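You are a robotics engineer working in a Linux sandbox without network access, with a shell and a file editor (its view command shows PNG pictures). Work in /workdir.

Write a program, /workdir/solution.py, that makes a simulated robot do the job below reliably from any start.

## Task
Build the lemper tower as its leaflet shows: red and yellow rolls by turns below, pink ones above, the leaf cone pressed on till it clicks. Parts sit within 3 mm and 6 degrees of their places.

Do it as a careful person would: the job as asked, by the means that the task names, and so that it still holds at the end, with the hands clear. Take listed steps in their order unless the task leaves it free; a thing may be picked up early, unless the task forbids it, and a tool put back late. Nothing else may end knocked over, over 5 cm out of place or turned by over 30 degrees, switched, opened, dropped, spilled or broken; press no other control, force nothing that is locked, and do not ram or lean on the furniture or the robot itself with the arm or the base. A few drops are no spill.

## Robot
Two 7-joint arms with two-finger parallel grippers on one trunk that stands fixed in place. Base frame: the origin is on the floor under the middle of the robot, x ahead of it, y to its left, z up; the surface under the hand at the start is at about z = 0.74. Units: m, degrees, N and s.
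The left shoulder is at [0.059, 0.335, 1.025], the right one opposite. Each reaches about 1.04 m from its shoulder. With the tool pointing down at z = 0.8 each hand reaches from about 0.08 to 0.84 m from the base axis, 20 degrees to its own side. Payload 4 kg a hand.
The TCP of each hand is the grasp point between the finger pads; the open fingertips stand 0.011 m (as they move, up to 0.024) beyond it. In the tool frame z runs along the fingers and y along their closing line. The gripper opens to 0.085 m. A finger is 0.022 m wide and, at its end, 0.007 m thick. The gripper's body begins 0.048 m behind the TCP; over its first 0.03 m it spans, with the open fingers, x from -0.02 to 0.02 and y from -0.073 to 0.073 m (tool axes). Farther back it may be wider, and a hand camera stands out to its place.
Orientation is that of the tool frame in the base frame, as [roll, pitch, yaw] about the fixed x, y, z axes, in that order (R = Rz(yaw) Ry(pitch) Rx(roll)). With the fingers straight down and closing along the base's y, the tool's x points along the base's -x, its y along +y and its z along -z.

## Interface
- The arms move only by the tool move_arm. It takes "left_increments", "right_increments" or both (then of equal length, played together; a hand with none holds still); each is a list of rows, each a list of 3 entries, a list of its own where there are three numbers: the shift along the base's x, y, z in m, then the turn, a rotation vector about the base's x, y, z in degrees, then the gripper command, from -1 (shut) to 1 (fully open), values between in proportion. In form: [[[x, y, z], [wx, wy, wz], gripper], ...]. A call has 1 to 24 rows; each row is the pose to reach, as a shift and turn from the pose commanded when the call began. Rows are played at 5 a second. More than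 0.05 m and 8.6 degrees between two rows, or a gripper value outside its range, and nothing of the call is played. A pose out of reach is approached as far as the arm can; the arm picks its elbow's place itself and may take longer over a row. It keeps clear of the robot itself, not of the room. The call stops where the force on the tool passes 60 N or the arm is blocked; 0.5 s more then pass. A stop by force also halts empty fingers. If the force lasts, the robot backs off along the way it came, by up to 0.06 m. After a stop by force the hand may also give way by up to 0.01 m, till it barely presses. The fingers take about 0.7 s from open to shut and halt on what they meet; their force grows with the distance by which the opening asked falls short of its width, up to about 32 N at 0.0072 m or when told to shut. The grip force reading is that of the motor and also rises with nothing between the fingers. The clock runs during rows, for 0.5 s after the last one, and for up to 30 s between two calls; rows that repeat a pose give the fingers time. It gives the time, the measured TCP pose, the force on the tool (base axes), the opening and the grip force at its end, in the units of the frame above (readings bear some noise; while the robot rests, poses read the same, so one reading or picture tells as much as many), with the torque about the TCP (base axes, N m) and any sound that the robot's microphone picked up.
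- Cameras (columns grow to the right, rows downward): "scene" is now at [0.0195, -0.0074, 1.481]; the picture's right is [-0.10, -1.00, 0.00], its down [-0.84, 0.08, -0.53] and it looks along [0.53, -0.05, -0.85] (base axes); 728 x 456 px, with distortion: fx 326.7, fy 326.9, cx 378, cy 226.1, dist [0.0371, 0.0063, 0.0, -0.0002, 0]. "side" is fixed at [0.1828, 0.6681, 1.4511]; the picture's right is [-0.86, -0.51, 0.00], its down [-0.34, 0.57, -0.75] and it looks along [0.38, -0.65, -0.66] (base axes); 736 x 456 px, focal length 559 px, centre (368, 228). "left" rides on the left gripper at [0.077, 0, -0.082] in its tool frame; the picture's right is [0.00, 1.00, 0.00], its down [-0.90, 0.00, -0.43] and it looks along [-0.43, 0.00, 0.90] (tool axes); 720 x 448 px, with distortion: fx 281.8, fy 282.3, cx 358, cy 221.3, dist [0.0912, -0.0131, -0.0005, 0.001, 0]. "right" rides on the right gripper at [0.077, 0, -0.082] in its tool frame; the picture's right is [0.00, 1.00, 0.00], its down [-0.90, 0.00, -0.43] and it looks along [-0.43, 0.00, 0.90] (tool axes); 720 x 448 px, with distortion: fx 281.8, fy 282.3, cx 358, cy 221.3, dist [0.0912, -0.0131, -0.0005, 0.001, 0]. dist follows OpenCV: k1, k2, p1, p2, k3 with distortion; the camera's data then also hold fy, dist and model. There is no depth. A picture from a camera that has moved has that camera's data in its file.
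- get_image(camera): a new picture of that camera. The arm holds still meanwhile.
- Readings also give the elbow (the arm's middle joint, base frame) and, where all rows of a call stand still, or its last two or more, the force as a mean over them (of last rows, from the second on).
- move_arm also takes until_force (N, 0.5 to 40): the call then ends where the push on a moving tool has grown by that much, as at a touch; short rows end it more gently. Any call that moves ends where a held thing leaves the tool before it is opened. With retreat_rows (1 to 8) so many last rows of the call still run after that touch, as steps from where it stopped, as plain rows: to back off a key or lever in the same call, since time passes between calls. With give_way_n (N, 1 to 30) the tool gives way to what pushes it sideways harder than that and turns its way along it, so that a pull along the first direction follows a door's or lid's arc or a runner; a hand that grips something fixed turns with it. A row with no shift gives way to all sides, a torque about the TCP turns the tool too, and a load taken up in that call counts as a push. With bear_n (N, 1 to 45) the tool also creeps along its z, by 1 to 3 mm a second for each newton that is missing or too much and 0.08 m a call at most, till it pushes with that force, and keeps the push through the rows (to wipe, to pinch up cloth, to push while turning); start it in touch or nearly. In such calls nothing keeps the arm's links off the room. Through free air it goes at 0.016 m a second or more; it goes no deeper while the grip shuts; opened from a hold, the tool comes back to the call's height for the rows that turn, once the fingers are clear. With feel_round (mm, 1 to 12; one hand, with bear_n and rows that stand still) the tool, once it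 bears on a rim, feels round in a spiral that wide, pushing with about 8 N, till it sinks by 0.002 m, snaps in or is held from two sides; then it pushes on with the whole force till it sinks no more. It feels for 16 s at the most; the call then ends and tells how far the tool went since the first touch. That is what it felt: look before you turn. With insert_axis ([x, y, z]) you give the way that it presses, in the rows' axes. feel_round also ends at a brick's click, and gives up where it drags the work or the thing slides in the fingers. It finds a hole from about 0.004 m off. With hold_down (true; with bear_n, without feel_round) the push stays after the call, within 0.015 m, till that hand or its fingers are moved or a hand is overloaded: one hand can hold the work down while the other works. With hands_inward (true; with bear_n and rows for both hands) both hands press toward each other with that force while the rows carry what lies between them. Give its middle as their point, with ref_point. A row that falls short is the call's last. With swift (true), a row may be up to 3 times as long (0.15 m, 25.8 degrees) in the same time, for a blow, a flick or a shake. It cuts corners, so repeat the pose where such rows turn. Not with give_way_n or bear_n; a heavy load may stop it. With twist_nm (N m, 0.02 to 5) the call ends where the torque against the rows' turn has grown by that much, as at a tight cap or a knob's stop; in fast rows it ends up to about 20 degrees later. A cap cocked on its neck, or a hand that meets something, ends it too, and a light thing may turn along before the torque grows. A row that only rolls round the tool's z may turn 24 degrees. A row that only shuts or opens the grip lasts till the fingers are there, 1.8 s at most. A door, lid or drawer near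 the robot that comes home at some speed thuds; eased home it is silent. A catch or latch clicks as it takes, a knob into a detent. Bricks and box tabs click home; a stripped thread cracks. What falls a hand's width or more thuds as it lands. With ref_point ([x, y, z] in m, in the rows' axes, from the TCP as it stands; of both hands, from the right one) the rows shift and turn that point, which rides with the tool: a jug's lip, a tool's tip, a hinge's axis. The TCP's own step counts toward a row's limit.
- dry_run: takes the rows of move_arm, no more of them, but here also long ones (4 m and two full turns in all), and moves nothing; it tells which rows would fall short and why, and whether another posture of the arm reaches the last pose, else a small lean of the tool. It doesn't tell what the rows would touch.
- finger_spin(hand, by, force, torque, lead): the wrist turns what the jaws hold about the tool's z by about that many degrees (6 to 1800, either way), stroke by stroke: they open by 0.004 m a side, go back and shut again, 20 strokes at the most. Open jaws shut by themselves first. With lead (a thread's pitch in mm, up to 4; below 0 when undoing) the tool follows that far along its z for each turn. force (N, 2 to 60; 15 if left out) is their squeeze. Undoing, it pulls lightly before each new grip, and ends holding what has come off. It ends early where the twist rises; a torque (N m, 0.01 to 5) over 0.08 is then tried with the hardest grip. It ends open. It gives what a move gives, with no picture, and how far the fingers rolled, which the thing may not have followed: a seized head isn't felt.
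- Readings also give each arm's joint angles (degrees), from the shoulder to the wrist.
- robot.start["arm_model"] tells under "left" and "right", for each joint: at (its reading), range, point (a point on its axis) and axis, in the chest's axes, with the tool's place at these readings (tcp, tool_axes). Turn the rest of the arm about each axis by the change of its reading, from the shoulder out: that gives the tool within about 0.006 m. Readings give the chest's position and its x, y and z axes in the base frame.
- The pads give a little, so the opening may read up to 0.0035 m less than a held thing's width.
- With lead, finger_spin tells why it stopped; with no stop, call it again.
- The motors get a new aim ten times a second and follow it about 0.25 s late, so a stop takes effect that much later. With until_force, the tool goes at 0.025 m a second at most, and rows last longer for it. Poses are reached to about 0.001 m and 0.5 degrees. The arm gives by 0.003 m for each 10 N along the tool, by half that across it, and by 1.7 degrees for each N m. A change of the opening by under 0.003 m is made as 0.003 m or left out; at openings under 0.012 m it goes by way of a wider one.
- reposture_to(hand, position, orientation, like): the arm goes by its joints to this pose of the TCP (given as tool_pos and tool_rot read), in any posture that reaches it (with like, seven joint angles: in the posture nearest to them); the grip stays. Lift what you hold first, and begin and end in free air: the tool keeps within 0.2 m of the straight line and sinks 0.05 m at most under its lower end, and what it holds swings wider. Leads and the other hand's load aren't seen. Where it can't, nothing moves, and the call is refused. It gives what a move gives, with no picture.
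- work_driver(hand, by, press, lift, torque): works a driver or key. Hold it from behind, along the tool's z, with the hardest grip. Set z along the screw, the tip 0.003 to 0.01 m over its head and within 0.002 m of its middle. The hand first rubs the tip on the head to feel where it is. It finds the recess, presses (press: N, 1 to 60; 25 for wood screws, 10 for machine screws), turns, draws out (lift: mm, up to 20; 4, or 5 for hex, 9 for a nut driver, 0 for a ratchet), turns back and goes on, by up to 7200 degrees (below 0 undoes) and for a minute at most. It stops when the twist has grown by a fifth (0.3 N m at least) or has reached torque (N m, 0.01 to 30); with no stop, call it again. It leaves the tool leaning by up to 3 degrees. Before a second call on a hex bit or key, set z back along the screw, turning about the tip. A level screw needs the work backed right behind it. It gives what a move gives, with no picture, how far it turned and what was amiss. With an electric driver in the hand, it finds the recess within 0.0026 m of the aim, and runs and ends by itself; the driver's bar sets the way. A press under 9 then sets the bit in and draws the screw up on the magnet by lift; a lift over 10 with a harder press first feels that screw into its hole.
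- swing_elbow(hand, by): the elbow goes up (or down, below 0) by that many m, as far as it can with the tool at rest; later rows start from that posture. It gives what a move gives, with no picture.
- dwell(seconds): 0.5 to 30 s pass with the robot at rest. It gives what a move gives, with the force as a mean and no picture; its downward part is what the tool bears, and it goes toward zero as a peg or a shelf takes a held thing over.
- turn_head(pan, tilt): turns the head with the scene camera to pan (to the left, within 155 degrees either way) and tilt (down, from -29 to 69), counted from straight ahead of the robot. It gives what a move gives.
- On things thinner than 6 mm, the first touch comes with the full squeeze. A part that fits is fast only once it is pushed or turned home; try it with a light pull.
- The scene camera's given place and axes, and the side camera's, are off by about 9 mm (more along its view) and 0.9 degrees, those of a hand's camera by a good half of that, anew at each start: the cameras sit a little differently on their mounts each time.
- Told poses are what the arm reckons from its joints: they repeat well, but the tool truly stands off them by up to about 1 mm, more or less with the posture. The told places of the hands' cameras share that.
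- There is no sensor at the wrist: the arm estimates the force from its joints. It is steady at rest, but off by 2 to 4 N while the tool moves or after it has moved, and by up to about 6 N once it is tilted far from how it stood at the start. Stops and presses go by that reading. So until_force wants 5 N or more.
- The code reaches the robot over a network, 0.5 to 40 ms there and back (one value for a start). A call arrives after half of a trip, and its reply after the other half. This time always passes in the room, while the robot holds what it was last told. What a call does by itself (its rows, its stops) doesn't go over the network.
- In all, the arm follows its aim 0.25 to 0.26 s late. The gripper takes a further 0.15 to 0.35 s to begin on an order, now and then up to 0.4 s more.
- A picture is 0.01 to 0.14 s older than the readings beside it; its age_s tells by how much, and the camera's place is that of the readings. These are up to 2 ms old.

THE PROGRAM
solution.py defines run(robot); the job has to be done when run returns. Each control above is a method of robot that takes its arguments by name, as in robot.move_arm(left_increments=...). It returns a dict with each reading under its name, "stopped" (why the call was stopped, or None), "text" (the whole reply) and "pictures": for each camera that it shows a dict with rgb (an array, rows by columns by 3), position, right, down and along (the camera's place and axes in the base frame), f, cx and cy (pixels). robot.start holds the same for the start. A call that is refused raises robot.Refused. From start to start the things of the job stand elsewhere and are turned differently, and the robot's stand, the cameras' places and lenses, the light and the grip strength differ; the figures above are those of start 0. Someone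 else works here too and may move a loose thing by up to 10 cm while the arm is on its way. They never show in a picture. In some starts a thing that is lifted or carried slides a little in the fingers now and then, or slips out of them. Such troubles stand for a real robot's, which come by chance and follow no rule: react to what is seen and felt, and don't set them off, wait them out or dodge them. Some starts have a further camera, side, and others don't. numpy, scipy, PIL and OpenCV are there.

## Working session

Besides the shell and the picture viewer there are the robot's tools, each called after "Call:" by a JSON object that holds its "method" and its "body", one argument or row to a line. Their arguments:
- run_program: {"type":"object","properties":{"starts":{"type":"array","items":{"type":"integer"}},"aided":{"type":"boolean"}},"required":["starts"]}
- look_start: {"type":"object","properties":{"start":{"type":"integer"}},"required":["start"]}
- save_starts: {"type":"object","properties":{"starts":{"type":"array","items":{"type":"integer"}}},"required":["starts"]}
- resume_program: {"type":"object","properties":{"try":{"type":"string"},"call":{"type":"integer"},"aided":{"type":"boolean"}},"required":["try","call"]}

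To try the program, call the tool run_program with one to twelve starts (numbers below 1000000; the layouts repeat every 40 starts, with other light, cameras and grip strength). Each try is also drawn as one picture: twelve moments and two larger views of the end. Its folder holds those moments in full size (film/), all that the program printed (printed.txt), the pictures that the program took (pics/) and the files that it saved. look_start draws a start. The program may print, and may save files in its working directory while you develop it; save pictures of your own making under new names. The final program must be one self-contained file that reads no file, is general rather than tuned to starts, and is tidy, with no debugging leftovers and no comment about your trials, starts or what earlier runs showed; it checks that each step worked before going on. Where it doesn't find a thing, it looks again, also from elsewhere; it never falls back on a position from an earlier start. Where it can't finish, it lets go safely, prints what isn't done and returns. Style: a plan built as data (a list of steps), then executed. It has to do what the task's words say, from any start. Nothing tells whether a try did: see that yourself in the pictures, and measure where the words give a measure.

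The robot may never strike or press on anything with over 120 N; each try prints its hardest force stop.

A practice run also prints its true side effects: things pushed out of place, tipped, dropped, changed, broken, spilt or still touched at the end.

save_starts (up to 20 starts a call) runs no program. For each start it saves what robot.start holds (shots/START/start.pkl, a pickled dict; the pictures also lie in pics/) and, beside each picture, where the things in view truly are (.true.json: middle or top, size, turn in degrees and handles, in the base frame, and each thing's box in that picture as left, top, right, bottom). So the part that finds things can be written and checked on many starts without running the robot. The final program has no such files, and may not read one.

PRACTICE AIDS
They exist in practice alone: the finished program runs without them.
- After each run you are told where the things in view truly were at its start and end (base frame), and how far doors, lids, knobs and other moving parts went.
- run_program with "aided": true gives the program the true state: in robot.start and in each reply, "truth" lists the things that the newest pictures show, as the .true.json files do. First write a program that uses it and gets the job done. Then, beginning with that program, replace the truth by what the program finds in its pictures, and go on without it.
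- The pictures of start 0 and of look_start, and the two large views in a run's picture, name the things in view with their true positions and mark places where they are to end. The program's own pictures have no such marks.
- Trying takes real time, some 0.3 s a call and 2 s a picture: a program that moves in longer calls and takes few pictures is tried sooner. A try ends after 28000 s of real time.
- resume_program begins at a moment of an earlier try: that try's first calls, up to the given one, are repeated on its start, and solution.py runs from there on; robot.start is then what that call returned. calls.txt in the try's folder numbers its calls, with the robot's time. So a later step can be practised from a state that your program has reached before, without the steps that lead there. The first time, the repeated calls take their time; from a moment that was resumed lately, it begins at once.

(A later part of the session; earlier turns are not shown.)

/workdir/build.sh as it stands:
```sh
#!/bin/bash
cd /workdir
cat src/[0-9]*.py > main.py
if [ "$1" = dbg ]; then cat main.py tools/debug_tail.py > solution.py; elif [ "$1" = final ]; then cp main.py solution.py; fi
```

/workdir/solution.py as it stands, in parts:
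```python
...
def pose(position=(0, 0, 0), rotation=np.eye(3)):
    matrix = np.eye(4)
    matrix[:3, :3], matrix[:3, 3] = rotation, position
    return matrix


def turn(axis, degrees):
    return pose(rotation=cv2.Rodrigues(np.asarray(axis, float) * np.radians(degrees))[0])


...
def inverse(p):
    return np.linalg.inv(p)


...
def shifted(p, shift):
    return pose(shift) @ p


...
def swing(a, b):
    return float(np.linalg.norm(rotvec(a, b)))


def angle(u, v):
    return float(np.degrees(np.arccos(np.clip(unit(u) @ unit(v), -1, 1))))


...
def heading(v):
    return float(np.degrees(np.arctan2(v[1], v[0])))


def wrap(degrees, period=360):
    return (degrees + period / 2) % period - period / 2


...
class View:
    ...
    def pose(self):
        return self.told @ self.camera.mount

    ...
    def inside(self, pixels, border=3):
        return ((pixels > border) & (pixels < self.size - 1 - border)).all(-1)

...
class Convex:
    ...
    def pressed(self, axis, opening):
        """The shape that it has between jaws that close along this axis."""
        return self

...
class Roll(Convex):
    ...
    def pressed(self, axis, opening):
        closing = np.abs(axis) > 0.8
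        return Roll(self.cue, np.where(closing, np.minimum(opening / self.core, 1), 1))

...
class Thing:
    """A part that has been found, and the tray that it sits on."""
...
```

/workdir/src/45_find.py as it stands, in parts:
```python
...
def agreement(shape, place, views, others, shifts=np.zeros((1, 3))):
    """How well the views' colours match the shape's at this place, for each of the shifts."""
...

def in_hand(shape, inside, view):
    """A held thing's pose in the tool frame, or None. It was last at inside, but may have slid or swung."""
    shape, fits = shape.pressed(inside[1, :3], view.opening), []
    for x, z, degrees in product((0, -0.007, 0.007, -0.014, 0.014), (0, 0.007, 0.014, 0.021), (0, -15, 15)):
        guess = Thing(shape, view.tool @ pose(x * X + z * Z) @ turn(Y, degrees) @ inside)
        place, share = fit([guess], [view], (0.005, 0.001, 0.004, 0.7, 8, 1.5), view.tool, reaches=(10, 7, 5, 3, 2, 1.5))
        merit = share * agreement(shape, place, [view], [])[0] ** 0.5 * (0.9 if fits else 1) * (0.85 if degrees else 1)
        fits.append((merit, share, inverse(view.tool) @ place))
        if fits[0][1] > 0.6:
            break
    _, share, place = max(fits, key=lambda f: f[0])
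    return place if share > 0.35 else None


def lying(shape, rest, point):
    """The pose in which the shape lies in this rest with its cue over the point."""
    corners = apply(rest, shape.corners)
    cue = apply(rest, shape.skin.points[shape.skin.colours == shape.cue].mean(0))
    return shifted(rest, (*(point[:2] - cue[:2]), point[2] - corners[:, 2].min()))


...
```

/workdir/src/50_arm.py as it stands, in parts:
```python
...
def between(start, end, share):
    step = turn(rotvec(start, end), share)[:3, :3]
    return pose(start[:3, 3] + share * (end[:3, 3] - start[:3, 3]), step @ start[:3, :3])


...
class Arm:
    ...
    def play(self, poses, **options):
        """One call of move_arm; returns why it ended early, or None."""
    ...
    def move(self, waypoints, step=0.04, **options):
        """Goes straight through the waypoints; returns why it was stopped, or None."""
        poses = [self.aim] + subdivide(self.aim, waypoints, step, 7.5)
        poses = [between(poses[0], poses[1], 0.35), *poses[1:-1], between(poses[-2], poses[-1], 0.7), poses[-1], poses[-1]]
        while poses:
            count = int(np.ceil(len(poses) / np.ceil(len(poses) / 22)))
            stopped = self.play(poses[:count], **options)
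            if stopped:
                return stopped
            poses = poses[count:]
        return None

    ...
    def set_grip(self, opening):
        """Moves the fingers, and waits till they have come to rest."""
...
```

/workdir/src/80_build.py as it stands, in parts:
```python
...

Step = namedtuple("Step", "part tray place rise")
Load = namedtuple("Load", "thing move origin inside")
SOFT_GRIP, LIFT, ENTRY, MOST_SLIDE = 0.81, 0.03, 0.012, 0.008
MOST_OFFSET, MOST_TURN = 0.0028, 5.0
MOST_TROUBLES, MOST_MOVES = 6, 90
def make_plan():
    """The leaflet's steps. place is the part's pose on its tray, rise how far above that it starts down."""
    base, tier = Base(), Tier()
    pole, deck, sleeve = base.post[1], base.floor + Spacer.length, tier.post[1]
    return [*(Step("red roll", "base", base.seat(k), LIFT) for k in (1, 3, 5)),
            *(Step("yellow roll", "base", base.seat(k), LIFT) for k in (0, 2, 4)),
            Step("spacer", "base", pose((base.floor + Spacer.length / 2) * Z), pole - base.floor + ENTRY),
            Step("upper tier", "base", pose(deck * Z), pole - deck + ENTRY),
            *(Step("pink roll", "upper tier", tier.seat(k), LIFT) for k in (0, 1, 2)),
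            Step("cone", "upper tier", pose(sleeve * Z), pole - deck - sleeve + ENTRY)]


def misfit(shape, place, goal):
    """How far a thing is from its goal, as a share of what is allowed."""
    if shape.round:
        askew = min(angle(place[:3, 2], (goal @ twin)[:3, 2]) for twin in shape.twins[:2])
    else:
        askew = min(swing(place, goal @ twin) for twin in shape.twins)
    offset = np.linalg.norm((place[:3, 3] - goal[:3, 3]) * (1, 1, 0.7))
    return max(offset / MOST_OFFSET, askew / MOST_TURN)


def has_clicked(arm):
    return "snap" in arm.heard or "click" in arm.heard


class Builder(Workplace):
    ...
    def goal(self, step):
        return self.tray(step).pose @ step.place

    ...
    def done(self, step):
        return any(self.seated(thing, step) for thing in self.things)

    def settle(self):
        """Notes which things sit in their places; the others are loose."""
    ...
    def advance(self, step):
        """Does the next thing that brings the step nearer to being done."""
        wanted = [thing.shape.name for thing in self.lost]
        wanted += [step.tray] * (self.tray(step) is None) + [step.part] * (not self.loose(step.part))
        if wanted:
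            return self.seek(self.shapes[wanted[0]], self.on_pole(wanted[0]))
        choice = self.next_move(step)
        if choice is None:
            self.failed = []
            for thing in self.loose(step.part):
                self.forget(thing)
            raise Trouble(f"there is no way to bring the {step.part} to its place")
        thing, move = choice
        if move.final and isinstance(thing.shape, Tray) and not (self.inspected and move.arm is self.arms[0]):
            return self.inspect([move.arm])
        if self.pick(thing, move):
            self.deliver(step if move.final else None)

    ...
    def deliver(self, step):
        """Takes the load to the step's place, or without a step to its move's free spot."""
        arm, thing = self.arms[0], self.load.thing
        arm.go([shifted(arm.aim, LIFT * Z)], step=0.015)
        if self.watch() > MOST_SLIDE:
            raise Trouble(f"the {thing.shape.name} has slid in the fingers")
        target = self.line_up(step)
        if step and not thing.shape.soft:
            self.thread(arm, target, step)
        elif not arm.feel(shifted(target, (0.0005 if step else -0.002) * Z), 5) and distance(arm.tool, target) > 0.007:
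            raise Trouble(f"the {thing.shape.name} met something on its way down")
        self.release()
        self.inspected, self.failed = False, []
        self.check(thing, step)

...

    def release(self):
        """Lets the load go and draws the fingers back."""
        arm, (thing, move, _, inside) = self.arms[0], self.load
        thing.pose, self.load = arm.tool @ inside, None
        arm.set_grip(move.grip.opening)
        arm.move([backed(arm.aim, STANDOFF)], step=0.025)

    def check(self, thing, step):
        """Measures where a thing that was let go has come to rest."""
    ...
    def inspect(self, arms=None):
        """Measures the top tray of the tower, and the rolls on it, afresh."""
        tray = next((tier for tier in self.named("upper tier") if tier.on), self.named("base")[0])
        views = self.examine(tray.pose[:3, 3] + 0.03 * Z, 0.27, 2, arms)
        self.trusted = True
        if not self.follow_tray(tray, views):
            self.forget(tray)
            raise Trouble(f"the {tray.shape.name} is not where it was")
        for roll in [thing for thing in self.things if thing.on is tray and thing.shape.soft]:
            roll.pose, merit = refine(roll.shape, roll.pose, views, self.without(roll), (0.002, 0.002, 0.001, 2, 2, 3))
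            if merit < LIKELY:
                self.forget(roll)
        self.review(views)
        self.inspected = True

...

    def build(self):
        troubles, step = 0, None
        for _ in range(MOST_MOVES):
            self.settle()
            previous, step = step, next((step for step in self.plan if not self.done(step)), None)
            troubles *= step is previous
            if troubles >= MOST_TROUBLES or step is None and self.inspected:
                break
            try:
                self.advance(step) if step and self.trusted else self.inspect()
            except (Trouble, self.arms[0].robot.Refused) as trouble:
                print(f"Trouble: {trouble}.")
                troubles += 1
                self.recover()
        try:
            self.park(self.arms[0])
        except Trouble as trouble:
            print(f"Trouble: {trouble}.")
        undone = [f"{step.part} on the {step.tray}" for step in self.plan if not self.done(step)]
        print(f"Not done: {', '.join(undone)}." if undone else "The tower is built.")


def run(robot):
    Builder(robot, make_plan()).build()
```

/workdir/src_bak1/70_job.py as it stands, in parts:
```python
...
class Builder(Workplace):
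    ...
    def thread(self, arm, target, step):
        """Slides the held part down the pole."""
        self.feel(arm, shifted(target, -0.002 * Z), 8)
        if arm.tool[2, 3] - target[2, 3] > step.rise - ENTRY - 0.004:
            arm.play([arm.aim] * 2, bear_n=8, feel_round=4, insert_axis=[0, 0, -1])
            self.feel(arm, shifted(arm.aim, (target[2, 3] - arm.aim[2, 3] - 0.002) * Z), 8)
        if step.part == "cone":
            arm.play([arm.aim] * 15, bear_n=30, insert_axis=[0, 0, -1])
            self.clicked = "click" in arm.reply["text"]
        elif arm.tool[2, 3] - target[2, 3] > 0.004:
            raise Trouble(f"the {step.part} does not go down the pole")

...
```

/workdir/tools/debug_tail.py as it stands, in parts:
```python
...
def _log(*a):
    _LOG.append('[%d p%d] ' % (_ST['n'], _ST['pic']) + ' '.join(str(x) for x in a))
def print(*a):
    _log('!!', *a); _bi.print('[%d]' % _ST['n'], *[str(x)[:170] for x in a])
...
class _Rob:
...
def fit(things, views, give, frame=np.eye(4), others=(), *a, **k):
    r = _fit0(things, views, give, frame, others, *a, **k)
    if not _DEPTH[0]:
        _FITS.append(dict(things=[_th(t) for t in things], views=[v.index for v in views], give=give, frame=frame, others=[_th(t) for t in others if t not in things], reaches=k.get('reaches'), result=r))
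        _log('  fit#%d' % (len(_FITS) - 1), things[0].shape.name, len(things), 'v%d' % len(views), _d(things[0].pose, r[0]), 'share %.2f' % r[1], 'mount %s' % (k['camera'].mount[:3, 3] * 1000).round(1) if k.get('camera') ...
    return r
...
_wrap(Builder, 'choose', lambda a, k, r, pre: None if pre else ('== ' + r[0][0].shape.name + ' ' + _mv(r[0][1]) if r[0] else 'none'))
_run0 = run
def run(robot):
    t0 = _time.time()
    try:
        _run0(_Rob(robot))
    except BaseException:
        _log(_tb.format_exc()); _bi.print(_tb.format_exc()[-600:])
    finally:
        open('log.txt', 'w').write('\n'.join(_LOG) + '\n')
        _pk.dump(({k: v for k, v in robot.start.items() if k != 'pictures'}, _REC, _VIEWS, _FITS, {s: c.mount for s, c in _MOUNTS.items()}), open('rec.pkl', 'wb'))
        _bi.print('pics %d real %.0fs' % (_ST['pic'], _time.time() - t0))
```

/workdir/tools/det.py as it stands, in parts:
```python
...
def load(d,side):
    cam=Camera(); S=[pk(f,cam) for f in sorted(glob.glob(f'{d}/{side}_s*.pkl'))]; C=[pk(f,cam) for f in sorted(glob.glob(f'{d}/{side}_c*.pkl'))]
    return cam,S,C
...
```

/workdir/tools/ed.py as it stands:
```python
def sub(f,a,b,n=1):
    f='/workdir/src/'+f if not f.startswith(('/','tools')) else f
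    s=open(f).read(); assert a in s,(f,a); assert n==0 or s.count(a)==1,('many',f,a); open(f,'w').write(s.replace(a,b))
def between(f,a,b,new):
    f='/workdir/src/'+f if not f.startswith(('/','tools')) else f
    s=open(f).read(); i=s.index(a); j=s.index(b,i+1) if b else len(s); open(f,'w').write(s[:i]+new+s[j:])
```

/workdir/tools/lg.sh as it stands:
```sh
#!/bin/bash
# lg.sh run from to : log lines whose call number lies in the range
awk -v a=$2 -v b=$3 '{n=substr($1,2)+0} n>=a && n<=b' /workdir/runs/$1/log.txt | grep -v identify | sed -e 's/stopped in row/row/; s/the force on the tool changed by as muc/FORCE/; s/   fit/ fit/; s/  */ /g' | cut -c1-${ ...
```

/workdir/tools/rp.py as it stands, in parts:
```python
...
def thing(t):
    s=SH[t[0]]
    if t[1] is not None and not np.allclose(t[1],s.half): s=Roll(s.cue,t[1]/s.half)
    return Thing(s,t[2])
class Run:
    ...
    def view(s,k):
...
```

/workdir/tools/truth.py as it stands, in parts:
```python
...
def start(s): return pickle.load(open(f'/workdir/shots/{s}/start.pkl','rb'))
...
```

```bash
cd /workdir && python3 - <<'E'
import pickle,numpy as np
r=pickle.load(open(f'runs/014_start22/rec.pkl','rb'))[1]
for i in range(211,217):
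    n,kw,rep=r[i]
    if n!='move_arm': print(i,n); continue
    s='left' if 'left_increments' in kw else 'right'
    rows=kw[s+'_increments']
    print(i,s,len(rows),np.round(rows[-1][0],4),np.round(rows[-1][1],1),rep[s+'_tool_pos'],rep[s+'_tool_rot'],rep[s+'_joint angles'],rep['stopped'])
    if i==213: print(rep['text'][:600]); print([np.round(np.r_[x[0],x[1]],3).tolist() for x in rows[-6:]])
E
```

```text
211 left 6 [0.0001 0.0002 0.06  ] [0. 0. 0.] [0.5926, -0.158, 0.8554] [-179.9, -0.2, -120.9] [42.2, 78.7, -17.2, 1.6, 16.9, 99.7, 78.2] None
212 get_image
213 left 8 [0.     0.0002 0.1641] [0. 0. 0.] [0.5919, -0.1569, 0.8665] [-179.7, -0.3, -120.9] [42.2, 77.9, -17.1, 1.1, 16.9, 100.6, 78.3] None
t: 464.6
left_tool_pos: [0.5919, -0.1569, 0.8665]
left_tool_rot: [-179.7, -0.3, -120.9]
left_force: [1.7, 0.0, 0.1]
left_torque: [0.15, 0.36, 0.02]
left_opening: 0.0524
left_grip_force: 0.1
left_joint angles: [42.2, 77.9, -17.1, 1.1, 16.9, 100.6, 78.3]
left_elbow: [0.3682, 0.0581, 1.1149]
left hand out of reach, approached as far as the arm can: row 2 (row 2: joint 4 at its end (1 is at the shoulder); short by 0.022 m and 0.0 degrees)
right_tool_pos: [0.36, -0.6799, 1.0998]
right_tool_rot: [-179.9, 0.1, 29.9]
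right_force: [-0.1, 1.0, 0.5]
right_torque: [-0.12, 0.02, 0.1]
right_opening: 0.0484

[[0.0, 0.0, 0.066, 0.0, 0.0, 0.0], [0.0, 0.0, 0.098, 0.0, 0.0, 0.0], [0.0, 0.0, 0.131, 0.0, 0.0, 0.0], [0.0, 0.0, 0.154, 0.0, 0.0, 0.0], [0.0, 0.0, 0.164, 0.0, 0.0, 0.0], [0.0, 0.0, 0.164, 0.0, 0.0, 0.0]]
214 left 5 [-0.0001  0.0003  0.04  ] [0. 0. 0.] [0.5903, -0.1557, 0.8866] [-179.2, -0.2, -120.9] [42.1, 75.8, -14.1, 2.3, 13.9, 101.1, 78.1] None
215 left 15 [-0.1228  0.4457  0.1221] [-0.1  0.7 48.5] [0.4673, 0.2899, 1.009] [-179.8, -0.7, -72.3] [-1.0, 15.9, -7.9, 95.0, 1.7, 68.8, 65.2] None
216 left 14 [-0.1074  0.39    0.0912] [ 0.2  0.4 42.4] [0.3603, 0.68, 1.0994] [179.9, -0.2, -30.1] [-39.9, 20.5, 15.2, 71.7, -5.5, 88.5, 84.4] None
```

```bash
cd /workdir && cp -r src src_bak3 && python3 - <<'E'
import sys; sys.path.insert(0,'tools')
from ed import *
# in-hand
between('45_find.py','def in_hand','def lying','''def in_hand(shape, inside, view):
    """A held thing's pose in the tool frame, or None. It was last at inside, but may have slid or swung."""
    shape, fits = shape.pressed(inside[1, :3], view.opening), []
    for x, z, degrees in product((0, -0.007, 0.007, -0.014, 0.014), (0, 0.007, 0.014, 0.021), (0, -15, 15)):
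        guess = Thing(shape, view.tool @ pose(x * X + z * Z) @ turn(Y, degrees) @ inside)
        give = (0.005, 0.001, 0.004, 0.7, 1 if shape.soft and not degrees else 8, 1.5)
        place, share = fit([guess], [view], give, view.tool, reaches=(10, 7, 5, 3, 2, 1.5))
        odds = (0.9 if fits else 1) * (0.85 if degrees else 1)
        fits.append((odds * share * agreement(shape, place, [view], [])[0] ** 0.5, share, inverse(view.tool) @ place))
        if fits[0][1] > 0.6:
            break
    _, share, place = max(fits, key=lambda f: f[0])
    return place if share > 0.35 else None


''')
B='80_build.py'
sub(B,'MOST_OFFSET, MOST_TURN = 0.0028, 5.0','MOST_OFFSET, MOST_TURN, MOST_TILT = 0.0028, 5.0, 3.5')
between(B,'def misfit','def has_clicked','''def misfit(shape, place, goal):
    """How far a thing is from its goal, as a share of what is allowed."""
    offset = np.linalg.norm((place[:3, 3] - goal[:3, 3]) * (1, 1, 0.7))
    askew = min(angle(place[:3, 2], (goal @ twin)[:3, 2]) for twin in shape.twins[:2])
    if shape.round:
        return max(offset / MOST_OFFSET, askew / MOST_TURN)
    return max(offset / MOST_OFFSET, askew / MOST_TILT, min(swing(place, goal @ t) for t in shape.twins) / MOST_TURN)


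''')
sub(B,'''        if move.final and isinstance(thing.shape, Tray) and not (self.inspected and move.arm is self.arms[0]):
''','''        if move.final and step.covers and not (self.inspected and move.arm is self.arms[0]):
''')
sub(B,'Step = namedtuple("Step", "part tray place rise")','Step = namedtuple("Step", "part tray place rise covers", defaults=[False])')
sub(B,'''    """The leaflet's steps. place is the part's pose on its tray, rise how far above that it starts down."""
''','''    """The leaflet's steps.

    place is the part's pose on its tray, and rise how far above that it starts down. A part that
    covers the rolls below it goes on only after these have been measured once more.
    """
''')
sub(B,'pole - deck + ENTRY),','pole - deck + ENTRY, covers=True),')
sub(B,'pole - deck - sleeve + ENTRY)]','pole - deck - sleeve + ENTRY, covers=True)]')
sub(B,'''shifted(target, (0.0005 if step else -0.002) * Z)''','''shifted(target, -0.002 * Z)''')
sub(B,'''        self.release()
        self.inspected, self.failed = False, []''','''        self.release(upward=bool(step) and step.part == "cone")
        self.inspected, self.failed = False, []''')
sub(B,'''    def release(self):
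        """Lets the load go and draws the fingers back."""
''','''    def release(self, upward=False):
        """Lets the load go and draws the fingers back; upward, they first rise clear of what lies under them."""
''')
sub(B,'''        arm.set_grip(move.grip.opening)
        arm.move(''','''        arm.set_grip(move.grip.opening)
        if upward:
            arm.play([shifted(arm.aim, LIFT * Z)] * 3)
        arm.move(''')
sub(B,'0.27, 2, arms)','0.27, 3, arms)')
sub(B,'(0.002, 0.002, 0.001, 2, 2, 3))','(0.004, 0.004, 0.004, 8, 8, 5))')
between(B,'    def build(self):','def run(robot)','''    def attempt(self, action, *arguments):
        """Whether the action went through without trouble."""
        try:
            action(*arguments)
        except (Trouble, self.arms[0].robot.Refused, np.linalg.LinAlgError) as trouble:
            print(f"Trouble: {trouble}.")
            return False
        return True

    def build(self):
        troubles, step = 0, None
        for _ in range(MOST_MOVES):
            self.settle()
            previous, step = step, next((step for step in self.plan if not self.done(step)), None)
            troubles *= step is previous
            if troubles >= MOST_TROUBLES or self.inspected and (self.clicked or step is None):
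                break
            if not (self.attempt(self.advance, step) if step and self.trusted and not self.clicked
                    else self.attempt(self.inspect)):
                troubles += 1
                self.attempt(self.recover)
        self.attempt(self.park, self.arms[0])
        undone = [f"{step.part} on the {step.tray}" for step in self.plan if not self.done(step)]
        print(f"Not done: {', '.join(undone)}." if undone else "The tower is built.")


''')
sub('50_arm.py','''        poses = [between(poses[0], poses[1], 0.35), *poses[1:-1], between(poses[-2], poses[-1], 0.7), poses[-1], poses[-1]]
''','''        poses = [between(*poses[:2], 0.35), *poses[1:-1], between(*poses[-2:], 0.7), poses[-1], poses[-1]]
''')
sub('tools/debug_tail.py','''        _run0(_Rob(robot))
''','''        _r = _Rob(robot); _run0(_r)
        if robot.start.get('truth'): _score(_r)
''')
sub('tools/debug_tail.py','''_run0 = run
''','''def _score(r):
    T = r.get_image(camera='scene')['truth']; T = T['things'] if isinstance(T, dict) else T
    b = [t for t in T if 'base' in t['name'] or 'stand' in t['name']][0]; c = np.array(b['centre'][:2]); out = []
    for t in T:
        d = np.array(t['centre'][:2]) - c; rr = np.linalg.norm(d)
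        if t is b or rr > .13: continue
        if 'roll' in t['name']:
            k = round(wrap(heading(d) - b['yaw']) / 60); a = np.radians(b['yaw'] + 60 * k); u = np.array([np.cos(a), np.sin(a)])
            out.append('%s%d(%+.0f %+.0f z%.0f y%+.0f t%.0f)' % (t['name'][0], k % 6, 1000 * (d @ u - (.0496 if 'pink' in t['name'] else .0744)), 1000 * (d @ (-u[1], u[0])), 1000 * t['centre'][2], wrap(t['yaw'] - 90 - np.degrees(a), 180), t['tilt']))
        else: out.append('%s(%.0f z%.0f y%+.0f t%.0f)' % (t['name'][-4:], 1000 * rr, 1000 * t['centre'][2], wrap(t['yaw'] - b['yaw'], 60), t['tilt']))
    _log('SCORE', *out)
_run0 = run
''')
E
grep TRUE runs/014_start29/log.txt | head -3; ./build.sh dbg; python3 -c "import ast;ast.parse(open('solution.py').read())"
```

```text
[1 p0] TRUE tower base [0.582, -0.034, 0.816] yaw -89.0 tilt 0
[1 p0] TRUE bamboo spacer [0.561, -0.447, 0.778] yaw 88.0 tilt 0
[1 p0] TRUE upper tier [0.585, -0.274, 0.773] yaw -89.0 tilt 0
```

Call:
{"method": "run_program", "body": {
  "starts": [3,4,22,7],
  "aided": true
}}

```text
start 3: the program ran to its end; ended at 1111 s after 511 calls; force stops 0; side effects: none; picture: runs/021_start3/film.png
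truly, at the start (base frame, m): tower base middle [0.477, -0.104, 0.816], turned -176.0 degrees; bamboo spacer middle [0.458, -0.5, 0.778], turned -165.0 degrees; upper tier middle [0.468, -0.34, 0.773], turned -89.0 degrees; red party roll middle [0.332, 0.066, 0.764], turned -87.0 degrees; yellow party roll middle [0.343, 0.172, 0.766], turned -173.0 degrees; red party roll middle [0.409, 0.276, 0.766], turned -79.0 degrees; yellow party roll middle [0.489, 0.323, 0.766], turned 36.0 degrees; red party roll middle [0.572, 0.266, 0.766], turned 83.0 degrees; yellow party roll middle [0.464, 0.085, 0.766], turned -87.0 degrees; pink party roll middle [0.275, 0.29, 0.757], turned -161.0 degrees; pink party roll middle [0.443, 0.165, 0.766], turned 120.0 degrees; pink party roll middle [0.576, 0.1, 0.766], turned 158.0 degrees; leaf cone middle [0.561, -0.518, 0.762], turned -39.0 degrees; tower parts board middle [0.466, -0.1, 0.744], turned -89.0 degrees; tower leaflet middle [0.768, 0.08, 0.873], turned -93.0 degrees
truly, at the end (base frame, m): tower base middle [0.477, -0.104, 0.816], turned -176.0 degrees; bamboo spacer middle [0.478, -0.104, 0.79], turned -73.0 degrees; upper tier middle [0.476, -0.104, 0.843], turned 9.0 degrees; red party roll middle [0.41, -0.071, 0.778], turned 63.0 degrees; yellow party roll middle [0.416, -0.145, 0.778], turned 123.0 degrees; red party roll middle [0.538, -0.062, 0.778], turned -57.0 degrees; yellow party roll middle [0.472, -0.028, 0.778], turned -176.0 degrees; red party roll middle [0.482, -0.178, 0.778], turned 4.0 degrees; yellow party roll middle [0.544, -0.136, 0.778], turned -116.0 degrees; pink party roll middle [0.438, -0.134, 0.843], turned 128.0 degrees; pink party roll middle [0.523, -0.122, 0.843], turned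 69.0 degrees; pink party roll middle [0.468, -0.053, 0.843], turned -171.0 degrees; leaf cone middle [0.561, -0.518, 0.762], turned -39.0 degrees; sieve disc middle [0.595, -0.635, 0.75], turned -90.0 degrees
[188] Trouble: there is no way to carry the upper tier as it is held.
[270] Trouble: the left arm was stopped: stopped in row 17 (left hand): the held thing left the tool; the commanded pose is now the measured one.
[292] Trouble: the pink roll has slid in the fingers.
[358] Trouble: there is no way to bring the upper tier to its place.
[391] Trouble: the upper tier is not to be seen.
[422] Trouble: the pink roll is not to be seen.
[453] Trouble: the pink roll is not to be seen.
[485] Trouble: the pink roll is not to be seen.
[508] Trouble: the upper tier is not to be seen.
[510] Not done: upper tier on the base, pink roll on the upper tier, pink roll on the upper tier, pink roll on the upper tier, cone on the upper tier.
pics 172 real 1058s

start 4: the program ran to its end; ended at 1659 s after 729 calls; force stops 0; side effects: lt roll1 broken; picture: runs/021_start4/film.png
truly, at the start (base frame, m): tower base middle [0.623, 0.053, 0.816], turned -90.0 degrees; bamboo spacer middle [0.527, -0.413, 0.752], turned -2.0 degrees; upper tier middle [0.621, -0.187, 0.773], turned -90.0 degrees; red party roll middle [0.541, 0.239, 0.766], turned -87.0 degrees; yellow party roll middle [0.492, 0.344, 0.764], turned 99.0 degrees; red party roll middle [0.625, 0.408, 0.766], turned -88.0 degrees; yellow party roll middle [0.682, 0.462, 0.766], turned 95.0 degrees; red party roll middle [0.708, 0.322, 0.766], turned -94.0 degrees; yellow party roll middle [0.624, 0.238, 0.766], turned -88.0 degrees; pink party roll middle [0.544, 0.476, 0.766], turned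 71.0 degrees; pink party roll middle [0.593, 0.31, 0.766], turned 21.0 degrees; pink party roll middle [0.707, 0.237, 0.766], turned -88.0 degrees; leaf cone middle [0.663, -0.387, 0.759], turned -29.0 degrees; tower parts board middle [0.623, 0.053, 0.744], turned -90.0 degrees
truly, at the end (base frame, m): tower base middle [0.616, 0.089, 0.816], turned -91.0 degrees; bamboo spacer middle [0.527, -0.413, 0.752], turned -2.0 degrees; upper tier middle [0.621, -0.187, 0.773], turned -90.0 degrees; red party roll middle [0.654, 0.152, 0.778], turned -31.0 degrees; yellow party roll middle [0.459, 0.371, 0.756], turned -64.0 degrees; red party roll middle [0.652, 0.024, 0.778], turned -152.0 degrees; yellow party roll middle [0.691, 0.088, 0.778], turned 89.0 degrees; red party roll middle [0.542, 0.09, 0.778], turned 89.0 degrees; yellow party roll middle [0.579, 0.154, 0.778], turned 29.0 degrees; pink party roll middle [0.544, 0.476, 0.766], turned 71.0 degrees; pink party roll middle [0.593, 0.31, 0.766], turned 21.0 degrees; pink party roll middle [0.707, 0.237, 0.766], turned -88.0 degrees; leaf cone middle [0.663, -0.387, 0.759], turned -29.0 degrees
[52] Trouble: the left hand's camera has not found the base.
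[174] Trouble: the left arm was stopped: stopped in row 7 (left hand): the held thing left the tool; the commanded pose is now the measured one.
[191] Trouble: the fingers did not get hold of the yellow roll.
[283] Trouble: the fingers did not get hold of the yellow roll.
[357] Trouble: the left arm was stopped: stopped in row 3 (left hand): the held thing left the tool; the commanded pose is now the measured one.
[555] Trouble: the fingers did not get hold of the yellow roll.
[660] Trouble: the left arm was stopped: stopped in row 3 (left hand): the held thing left the tool; the commanded pose is now the measured one.
[704] Trouble: the yellow roll has slid in the fingers.
[728] Not done: yellow roll on the base, spacer on the base, upper tier on the base, pink roll on the upper tier, pink roll on the upper tier, pink roll on the upper tier, cone
pics 246 real 1276s

start 22: the program ran to its end; ended at 1345 s after 587 calls; force stops 0; side effects: lt roll0 broken; lt roll2 broken; lt roll4 broken; picture: runs/021_start22/film.png
truly, at the start (base frame, m): tower base middle [0.63, -0.096, 0.816], turned -91.0 degrees; bamboo spacer middle [0.504, -0.492, 0.778], turned 156.0 degrees; upper tier middle [0.627, -0.336, 0.773], turned -91.0 degrees; red party roll middle [0.549, 0.106, 0.766], turned -4.0 degrees; yellow party roll middle [0.521, 0.243, 0.766], turned 106.0 degrees; red party roll middle [0.611, 0.311, 0.766], turned 169.0 degrees; yellow party roll middle [0.712, 0.31, 0.766], turned 9.0 degrees; red party roll middle [0.716, 0.191, 0.766], turned -102.0 degrees; yellow party roll middle [0.637, 0.106, 0.766], turned -8.0 degrees; pink party roll middle [0.528, 0.328, 0.766], turned -24.0 degrees; pink party roll middle [0.634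, 0.174, 0.766], turned -95.0 degrees; pink party roll middle [0.716, 0.088, 0.766], turned -89.0 degrees; leaf cone middle [0.719, -0.508, 0.762], turned 33.0 degrees; tower parts board middle [0.63, -0.096, 0.744], turned -91.0 degrees
truly, at the end (base frame, m): tower base middle [0.63, -0.096, 0.816], turned -91.0 degrees; bamboo spacer middle [0.504, -0.492, 0.778], turned 156.0 degrees; upper tier middle [0.627, -0.336, 0.773], turned -91.0 degrees; red party roll middle [0.549, 0.106, 0.766], turned -4.0 degrees; yellow party roll middle [0.521, 0.243, 0.766], turned 106.0 degrees; red party roll middle [0.554, -0.095, 0.778], turned -91.0 degrees; yellow party roll middle [0.712, 0.31, 0.766], turned 9.0 degrees; red party roll middle [0.67, -0.032, 0.778], turned 148.0 degrees; yellow party roll middle [0.439, 0.025, 0.757], turned 90.0 degrees; pink party roll middle [0.528, 0.328, 0.766], turned -24.0 degrees; pink party roll middle [0.627, 0.236, 0.766], turned -88.0 degrees; pink party roll middle [0.716, 0.088, 0.766], turned -89.0 degrees; leaf cone middle [0.719, -0.508, 0.762], turned 33.0 degrees
[54] Trouble: the right arm was stopped: stopped in row 4 (right hand): the held thing left the tool; the commanded pose is now the measured one.
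[105] Trouble: the fingers did not get hold of the red roll.
[122] Trouble: the fingers did not get hold of the red roll.
[451] Trouble: there is no way to bring the red roll to its place.
[545] Trouble: there is no way to bring the red roll to its place.
[586] Not done: red roll on the base, yellow roll on the base, yellow roll on the base, yellow roll on the base, spacer on the base, upper tier on the base, pink roll on the up
pics 213 real 1070s

start 7: the program ran to its end; ended at 1787 s after 772 calls; force stops 0; side effects: lt roll5 broken; picture: runs/021_start7/film.png
truly, at the start (base frame, m): tower base middle [0.432, 0.035, 0.816], turned -91.0 degrees; bamboo spacer middle [0.284, -0.362, 0.769], turned 128.0 degrees; upper tier middle [0.428, -0.205, 0.773], turned -91.0 degrees; red party roll middle [0.28, 0.22, 0.759], turned -137.0 degrees; yellow party roll middle [0.354, 0.306, 0.766], turned -95.0 degrees; red party roll middle [0.424, 0.369, 0.766], turned -63.0 degrees; yellow party roll middle [0.55, 0.458, 0.766], turned -158.0 degrees; red party roll middle [0.52, 0.303, 0.766], turned -95.0 degrees; yellow party roll middle [0.41, 0.211, 0.766], turned -6.0 degrees; pink party roll middle [0.331, 0.402, 0.766], turned 54.0 degrees; pink party roll middle [0.437, 0.305, 0.766], turned -95.0 degrees; pink party roll middle [0.511, 0.203, 0.766], turned 44.0 degrees; leaf cone middle [0.452, -0.355, 0.762], turned 175.0 degrees; tower parts board middle [0.432, 0.035, 0.744], turned -91.0 degrees
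truly, at the end (base frame, m): tower base middle [0.432, 0.035, 0.816], turned -91.0 degrees; bamboo spacer middle [0.284, -0.362, 0.769], turned 128.0 degrees; upper tier middle [0.428, -0.205, 0.773], turned -91.0 degrees; red party roll middle [0.469, -0.03, 0.778], turned -151.0 degrees; yellow party roll middle [0.396, 0.101, 0.778], turned 29.0 degrees; red party roll middle [0.471, 0.099, 0.778], turned -31.0 degrees; yellow party roll middle [0.508, 0.034, 0.778], turned -91.0 degrees; red party roll middle [0.357, 0.036, 0.778], turned 89.0 degrees; yellow party roll middle [0.421, 0.211, 0.766], turned -3.0 degrees; pink party roll middle [0.331, 0.402, 0.766], turned 54.0 degrees; pink party roll middle [0.437, 0.305, 0.766], turned -95.0 degrees; pink party roll middle [0.505, 0.204, 0.766], turned 0.0 degrees; leaf cone middle [0.452, -0.359, 0.762], turned -149.0 degrees; drip pan middle [0.569, -0.635, 0.75], turned -90.0 degrees; sieve disc middle [0.545, -0.485, 0.75], turned -90.0 degrees
[54] Trouble: the left arm was stopped: stopped in row 2 (left hand): the held thing left the tool; the commanded pose is now the measured one.
[126] Trouble: the left arm was stopped: stopped in row 2 (left hand): the held thing left the tool; the commanded pose is now the measured one.
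[144] Trouble: the left arm was stopped: stopped in row 6 (left hand): the held thing left the tool; the commanded pose is now the measured one.
[219] Trouble: the right arm was stopped: stopped in row 5 (right hand): the held thing left the tool; the commanded pose is now the measured one.
[237] Trouble: the fingers did not get hold of the yellow roll.
[271] Trouble: the yellow roll is not to be seen.
[294] Trouble: the yellow roll is not to be seen.
[391] Trouble: the fingers did not get hold of the yellow roll.
[771] Not done: yellow roll on the base, spacer on the base, upper tier on the base, pink roll on the upper tier, pink roll on the upper tier, pink roll on the upper tier, cone
pics 268 real 1421s
```

```bash
cd /workdir && tools/lg.sh 021_start7 36 150 200 | grep -v "fit#" | head -130
```

```text
[45 p20] search upper tier 20 views -> ['(0.4280 -0.2049 0.7458 t1.1 h-1.1)']
[45 p20] search red roll 20 views -> ['(0.2784 0.2202 0.7552 t20.9 h42.6)', '(0.5200 0.3027 0.7648 t1.1 h85.5)', '(0.4253 0.3690 0.7650 t0.9 h117.9)']
[45 p20] search yellow roll 20 views -> ['(0.4098 0.2111 0.7631 t1.4 h-7.1)', '(0.5504 0.4569 0.7657 t0.5 h21.8)', '(0.3550 0.3072 0.7645 t0.4 h85.5)']
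[45 p20] search pink roll 20 views -> ['(0.5116 0.2014 0.7641 t3.1 h44.6)', '(0.4374 0.3051 0.7645 t1.2 h84.9)', '(0.3337 0.4029 0.7637 t2.1 h53.2)']
[45 p20] search cone 20 views -> ['(0.4875 -0.3576 0.7731 t107.2 h-5.6)']
[45 p20] search spacer 20 views -> ['(0.2855 -0.3611 0.7684 t0.1 h-1.0)']
[45 p20] choose == red roll left cost 3.4 w38 (0.520 0.303 0.781 lean 1 cam -5)->(0.469 0.098 0.794 lean 0 cam 59) 
[49 p20] TRUE pan support [0.539, 0.37, 0.451] yaw -90.0 tilt 0
[50 p21] recognise red roll (0.5192 0.3027 0.7648 t0.7 h84.8) merit 0.70 band 1.00
[52 p21] move {'until_force': 5} [0.5189, 0.3027, 0.7813] F [-1.7, -0.5, -0.1] op 0.0524 0.1 
[53 p21] TRUE leaf cone [0.452, -0.359, 0.762] yaw -149.0 tilt 108
[53 p21] set_grip op 0.0320 squeeze 2.3
[54 p21] TRUE red party roll [0.52, 0.302, 0.769] yaw -95.0 tilt 0
[54 p21] move {} [0.519, 0.3025, 0.7853] F [-1.9, -1.3, -1.0] op 0.0328 5.3 row 2 (left hand): the held thing left the tool; the comman 
[54 p21] !! Trouble: the left arm was stopped: row 2 (left hand): the held thing left the tool; the commanded pose is now the measured one.
[55 p21] move {'until_force': 5} [0.5192, 0.3027, 0.7825] F [-3.5, -0.2, 3.2] op 0.032 3.4 
[56 p21] set_grip op 0.0520 squeeze 0.1
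[57 p21] forget red roll(0.5194 0.3026 0.7672 t0.8 h84.8)
[66 p24] search red roll 3 views -> ['(0.5201 0.3021 0.7656 t0.2 h85.5)']
[66 p24] choose == red roll left cost 1.4 w38 (0.425 0.369 0.782 lean 1 cam 28)->(0.469 0.098 0.794 lean 0 cam 59) 
[68 p25] recognise red roll (0.4239 0.3683 0.7651 t1.0 h116.1) merit 0.72 band 1.00
[70 p25] move {'until_force': 5} [0.4237, 0.3682, 0.7813] F [-0.3, 1.1, -0.6] op 0.052 0.1 
[71 p25] set_grip op 0.0324 squeeze 3.7
[72 p25] TRUE red party roll [0.425, 0.369, 0.796] yaw -64.0 tilt 0
[74 p26] TRUE red party roll [0.469, 0.099, 0.835] yaw -30.0 tilt 1
[76 p27] TRUE red party roll [0.469, 0.099, 0.811] yaw -30.0 tilt 1
[76 p27] TRUE stove parts board [0.53, 0.035, 0.448] yaw -90.0 tilt 0
[79 p28] TRUE red party roll [0.47, 0.099, 0.778] yaw -31.0 tilt 0
[79 p28] move {'until_force': 5} [0.4702, 0.0982, 0.7934] F [-2.1, 0.3, -1.3] op 0.0324 3.3 
[80 p28] set_grip op 0.0520 squeeze 0.0
[82 p29] recognise red roll (0.4704 0.0971 0.7756 t0.5 h148.6) merit 0.74 band 1.00
[82 p29] check OK red roll d[-0.6 -0.8 0. ] misfit 0.35
[82 p29] choose == red roll left cost 1.4 w38 (0.520 0.302 0.781 lean 0 cam -4)->(0.359 0.037 0.794 lean 0 cam 179) 
[84 p30] recognise red roll (0.5192 0.3011 0.7645 t0.4 h84.7) merit 0.65 band 1.00
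[86 p30] move {'until_force': 5} [0.519, 0.3014, 0.7814] F [-3.0, 0.3, -1.7] op 0.052 0.0 
[87 p30] TRUE red party roll [0.52, 0.301, 0.766] yaw -95.0 tilt 0
[87 p30] set_grip op 0.0304 squeeze 19.1
[88 p30] TRUE red party roll [0.52, 0.3, 0.796] yaw -95.0 tilt 0
[89 p31] in_hand SLID red roll d[-0. 1. 3.1] r[ 0. -0.2 0.5] share 0.49
[90 p31] TRUE red party roll [0.439, 0.169, 0.859] yaw 178.0 tilt 0
[91 p31] TRUE red party roll [0.358, 0.036, 0.836] yaw 89.0 tilt 1
[93 p32] TRUE red party roll [0.358, 0.036, 0.811] yaw 89.0 tilt 0
[96 p33] TRUE red party roll [0.357, 0.036, 0.778] yaw 89.0 tilt 0
[96 p33] move {'until_force': 5} [0.3587, 0.036, 0.7939] F [-1.6, 0.0, 0.9] op 0.032 3.1 
[97 p33] set_grip op 0.0524 squeeze 0.1
[99 p34] recognise red roll (0.3587 0.0360 0.7749 t0.3 h-91.8) merit 0.75 band 1.00
[99 p34] check OK red roll d[ 0.5 -0.3 0. ] misfit 0.20
[99 p34] choose == red roll left cost 9.6 w38 (0.277 0.212 0.777 lean 26 cam -42)->(0.469 -0.035 0.797 lean 15 cam -61) 
[104 p36] recognise red roll (0.2788 0.2203 0.7579 t21.9 h42.3) merit 0.72 band 0.97
[106 p36] move {'until_force': 5} [0.2766, 0.2116, 0.7767] F [-1.1, -3.0, -0.3] op 0.0484 0.0 
[107 p36] TRUE red party roll [0.28, 0.221, 0.759] yaw -138.0 tilt 18
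[107 p36] move {} [0.2766, 0.2113, 0.7769] F [-0.7, 0.0, -0.3] op 0.0404 0.1 row 3 (left hand): the held thing left the tool; the comman 
[108 p36] set_grip op 0.0316 squeeze 2.7
[109 p36] TRUE red party roll [0.279, 0.22, 0.788] yaw -137.0 tilt 19
[111 p37] TRUE red party roll [0.468, -0.03, 0.835] yaw -151.0 tilt 3
[113 p38] TRUE red party roll [0.468, -0.03, 0.809] yaw -151.0 tilt 4
[116 p39] TRUE red party roll [0.469, -0.03, 0.778] yaw -151.0 tilt 1
[116 p39] move {'until_force': 5} [0.4717, -0.034, 0.7976] F [-2.0, 0.2, 0.4] op 0.0312 1.9 
[117 p39] set_grip op 0.0484 squeeze 0.1
[119 p40] recognise red roll (0.4669 -0.0284 0.7755 t0.3 h29.3) merit 0.57 band 1.00
[119 p40] check OK red roll d[-0.4 1.7 0. ] misfit 0.62
[119 p40] choose == yellow roll left cost 1.4 w38 (0.550 0.457 0.781 lean 0 cam -68)->(0.506 0.032 0.793 lean 0 cam -1) 
[122 p41] recognise yellow roll (0.5487 0.4580 0.7647 t0.9 h21.4) merit 0.74 band 1.00
[124 p41] move {'until_force': 5} [0.5487, 0.4581, 0.781] F [-2.6, 1.5, 0.7] op 0.0524 0.0 
[125 p41] set_grip op 0.0308 squeeze 13.7
[126 p41] move {} [0.5483, 0.4581, 0.7862] F [-1.5, -1.2, -0.2] op 0.0328 7.0 row 2 (left hand): the held thing left the tool; the comman 
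[126 p41] !! Trouble: the left arm was stopped: row 2 (left hand): the held thing left the tool; the commanded pose is now the measured one.
[127 p41] move {'until_force': 5} [0.5489, 0.4582, 0.7833] F [-1.6, -1.1, -0.8] op 0.0316 3.1 row 4 (left hand): FORCEh 
[128 p41] set_grip op 0.0524 squeeze 0.0
[129 p41] forget yellow roll(0.5491 0.4580 0.7680 t1.2 h21.3)
[137 p44] search yellow roll 3 views -> ['(0.5491 0.4577 0.7659 t1.1 h21.7)']
[137 p44] choose == yellow roll left cost 1.4 w38 (0.409 0.211 0.781 lean 1 cam -97)->(0.506 0.032 0.793 lean 0 cam -1) 
[140 p45] recognise yellow roll (0.4097 0.2116 0.7649 t1.1 h-6.9) merit 0.69 band 1.00
[142 p45] move {'until_force': 5} [0.409, 0.2121, 0.7813] F [-0.3, 0.3, -0.3] op 0.0524 0.1 
[143 p45] set_grip op 0.0324 squeeze 2.3
[144 p45] move {} [0.41, 0.2121, 0.812] F [-2.3, -1.2, -0.4] op 0.0324 0.0 row 6 (left hand): the held thing left the tool; the comman 
[144 p45] !! Trouble: the left arm was stopped: row 6 (left hand): the held thing left the tool; the commanded pose is now the measured one.
[145 p45] set_grip op 0.0520 squeeze 0.0
[146 p45] forget yellow roll(0.4103 0.2119 0.7967 t1.4 h-6.9)
```

```bash
cd /workdir && cat > tools/grips.py <<'E'
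import pickle,sys,numpy as np
for run in sys.argv[1:]:
    r=pickle.load(open(f'/workdir/runs/{run}/rec.pkl','rb'))[1]
    print(run); cur=None; out=[]
    for i,(n,kw,rep) in enumerate(r):
        if n!='move_arm': continue
        s='left' if 'left_increments' in kw else 'right'
        g=(kw[s+'_increments'][-1][2]+1)/2*85
        key=(s,round(g,1))
        if key!=cur:
            if out: print('  ',' '.join(out))
            out=[]; cur=key
            if 25<g<33 or (47<g<49.5 and rep[s+'_grip_force']>1): out=['[%d]%s %.1f:'%(i+1,s[0],g)]
        if out: out.append('%.1f/%.1f%s'%(rep[s+'_opening']*1000,rep[s+'_grip_force'],'!' if 'left the tool' in (rep['stopped'] or '') else ''))
E
python3 tools/grips.py 021_start7 021_start22 021_start4 021_start3 | cut -c1-170
```

```text
021_start7
   [53]l 30.8: 32.0/2.3 32.8/5.3! 32.0/3.4
   [71]l 30.8: 32.4/3.7 32.4/3.9 32.4/3.7 32.4/3.5 32.4/3.0 32.4/3.3
   [87]l 30.8: 30.4/19.1 32.0/3.6 32.0/3.1 32.0/3.8 32.0/4.0 32.0/3.7 32.0/3.1
   [107]l 30.8: 40.4/0.1! 31.6/2.7 31.6/2.4 31.6/2.6 31.6/2.2 31.6/1.8 31.2/1.9
   [125]l 30.8: 30.8/13.7 32.8/7.0! 31.6/3.1
   [143]l 30.8: 32.4/2.3 32.4/0.0!
   [160]l 30.8: 32.0/2.4 32.0/2.7 32.0/2.6 32.0/2.7 32.0/3.0 32.0/2.5
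   [200]r 30.8: 36.0/13.5! 32.0/3.4 32.0/3.7 32.0/3.3 32.0/3.3 32.0/3.0 32.0/3.5 32.0/2.9
   [218]r 30.8: 31.6/1.8 31.6/1.8! 31.6/1.3
   [236]r 30.8: 40.0/0.1! 31.2/1.0
   [390]l 30.8: 37.6/1.4! 31.2/0.9
   [699]r 30.8: 32.4/3.6 32.4/3.2 32.4/3.8 32.4/3.6 32.4/3.7 32.4/3.4
021_start22
   [52]r 30.8: 34.3/0.0! 30.8/5.5 30.8/0.1!
   [103]l 30.8: 26.0/13.2 31.7/1.1! 31.7/0.8
   [121]l 30.8: 31.7/0.8! 31.7/0.5
   [226]l 30.8: 30.8/2.7 30.4/2.0 30.4/1.9 30.4/2.5 30.4/2.7 30.4/2.5 30.4/1.7
   [244]l 30.8: 30.4/2.0 30.4/1.5 30.4/1.1 30.4/1.5 30.4/1.3 30.4/1.6 30.4/1.8 30.4/1.4
   [349]r 30.8: 32.3/4.3 32.3/4.6 32.3/4.1 32.3/4.0 32.3/4.6 32.3/3.7 32.3/3.7
021_start4
   [104]l 30.8: 30.7/6.3 30.7/6.3 30.7/6.6 30.7/5.9 30.7/5.8 30.7/6.6
   [120]l 30.8: 31.8/4.7 31.8/4.4 31.8/4.5 31.8/4.1 31.8/4.6 31.8/4.2 31.8/4.6
   [138]l 30.8: 31.8/4.4 31.8/3.8 31.8/3.7 31.8/4.5 31.8/4.5 31.8/4.1 31.8/4.4
   [155]l 30.8: 31.8/4.8 31.8/4.3 31.8/3.8 31.8/4.3 31.8/4.3 31.8/3.7
   [171]l 30.8: 31.8/4.3 31.8/4.5 30.7/0.0!
   [190]l 30.8: 30.7/0.1! 31.1/0.1
   [282]l 30.8: 29.6/1.1! 29.6/0.9
   [356]l 30.8: 30.0/1.2 29.6/1.0!
   [463]l 48.6: 50.0/5.5 49.6/4.4 49.6/5.2 49.6/5.0 49.6/4.7 49.6/5.0
   [479]l 30.8: 31.8/5.1 31.8/5.0 31.8/4.6 31.8/4.0 31.8/4.6 31.8/4.5 31.8/4.5
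   [555]l 30.8: 29.6/0.7
   [659]l 30.8: 30.3/1.5 30.0/1.3! 30.0/0.6 30.0/0.8
   [702]l 27.5: 28.9/4.9 28.9/4.4 28.9/5.1
021_start3
   [52]r 30.8: 32.7/2.5 32.7/3.5 32.7/2.7 32.7/3.6 32.7/3.0 32.7/2.6
   [68]r 30.8: 32.4/4.1 32.4/3.6 32.4/3.6 32.4/3.9 32.4/3.5 32.4/3.5 32.4/3.5
   [88]l 30.8: 32.7/2.8 32.7/3.0 32.7/3.2 32.7/3.1 32.7/2.7 32.7/3.2 32.7/3.3
   [105]l 30.8: 32.4/3.6 32.4/3.0 32.4/3.8 32.4/3.7 32.4/3.3 32.4/3.2
   [121]l 30.8: 32.7/3.0 32.7/3.6 32.7/3.5 32.7/3.3 32.7/3.2 32.7/3.6 32.7/3.4
   [139]l 30.8: 32.4/3.6 32.4/3.9 32.4/3.7 32.4/3.4 32.4/4.0 32.4/3.5 32.4/4.0 32.4/3.8
   [231]r 30.8: 32.4/3.4 32.4/3.3 32.4/3.4 32.4/3.3 32.4/3.8 32.4/3.7
   [247]r 30.8: 32.7/2.9 32.7/3.0 32.7/3.4 32.7/3.2 32.7/3.1 32.7/3.3
   [267]l 48.6: 50.4/4.4 50.4/3.7 48.3/0.1!
   [288]l 48.6: 50.7/4.4 50.7/5.3 50.7/4.9 50.4/4.3 50.4/4.5
   [310]l 48.6: 51.3/3.7 51.3/4.6 51.3/4.2 51.3/4.1 51.3/3.6 51.3/3.5 51.3/3.8 51.3/3.8 51.3/4.1
   [329]l 48.6: 50.7/4.5 50.7/4.3 50.7/3.8 50.7/3.9 50.7/4.1 50.7/3.8 50.7/3.8 51.3/5.0
   [347]l 30.8: 32.4/3.8 32.4/4.2 32.4/3.8 32.4/3.8 32.4/3.9 32.4/2.3
```

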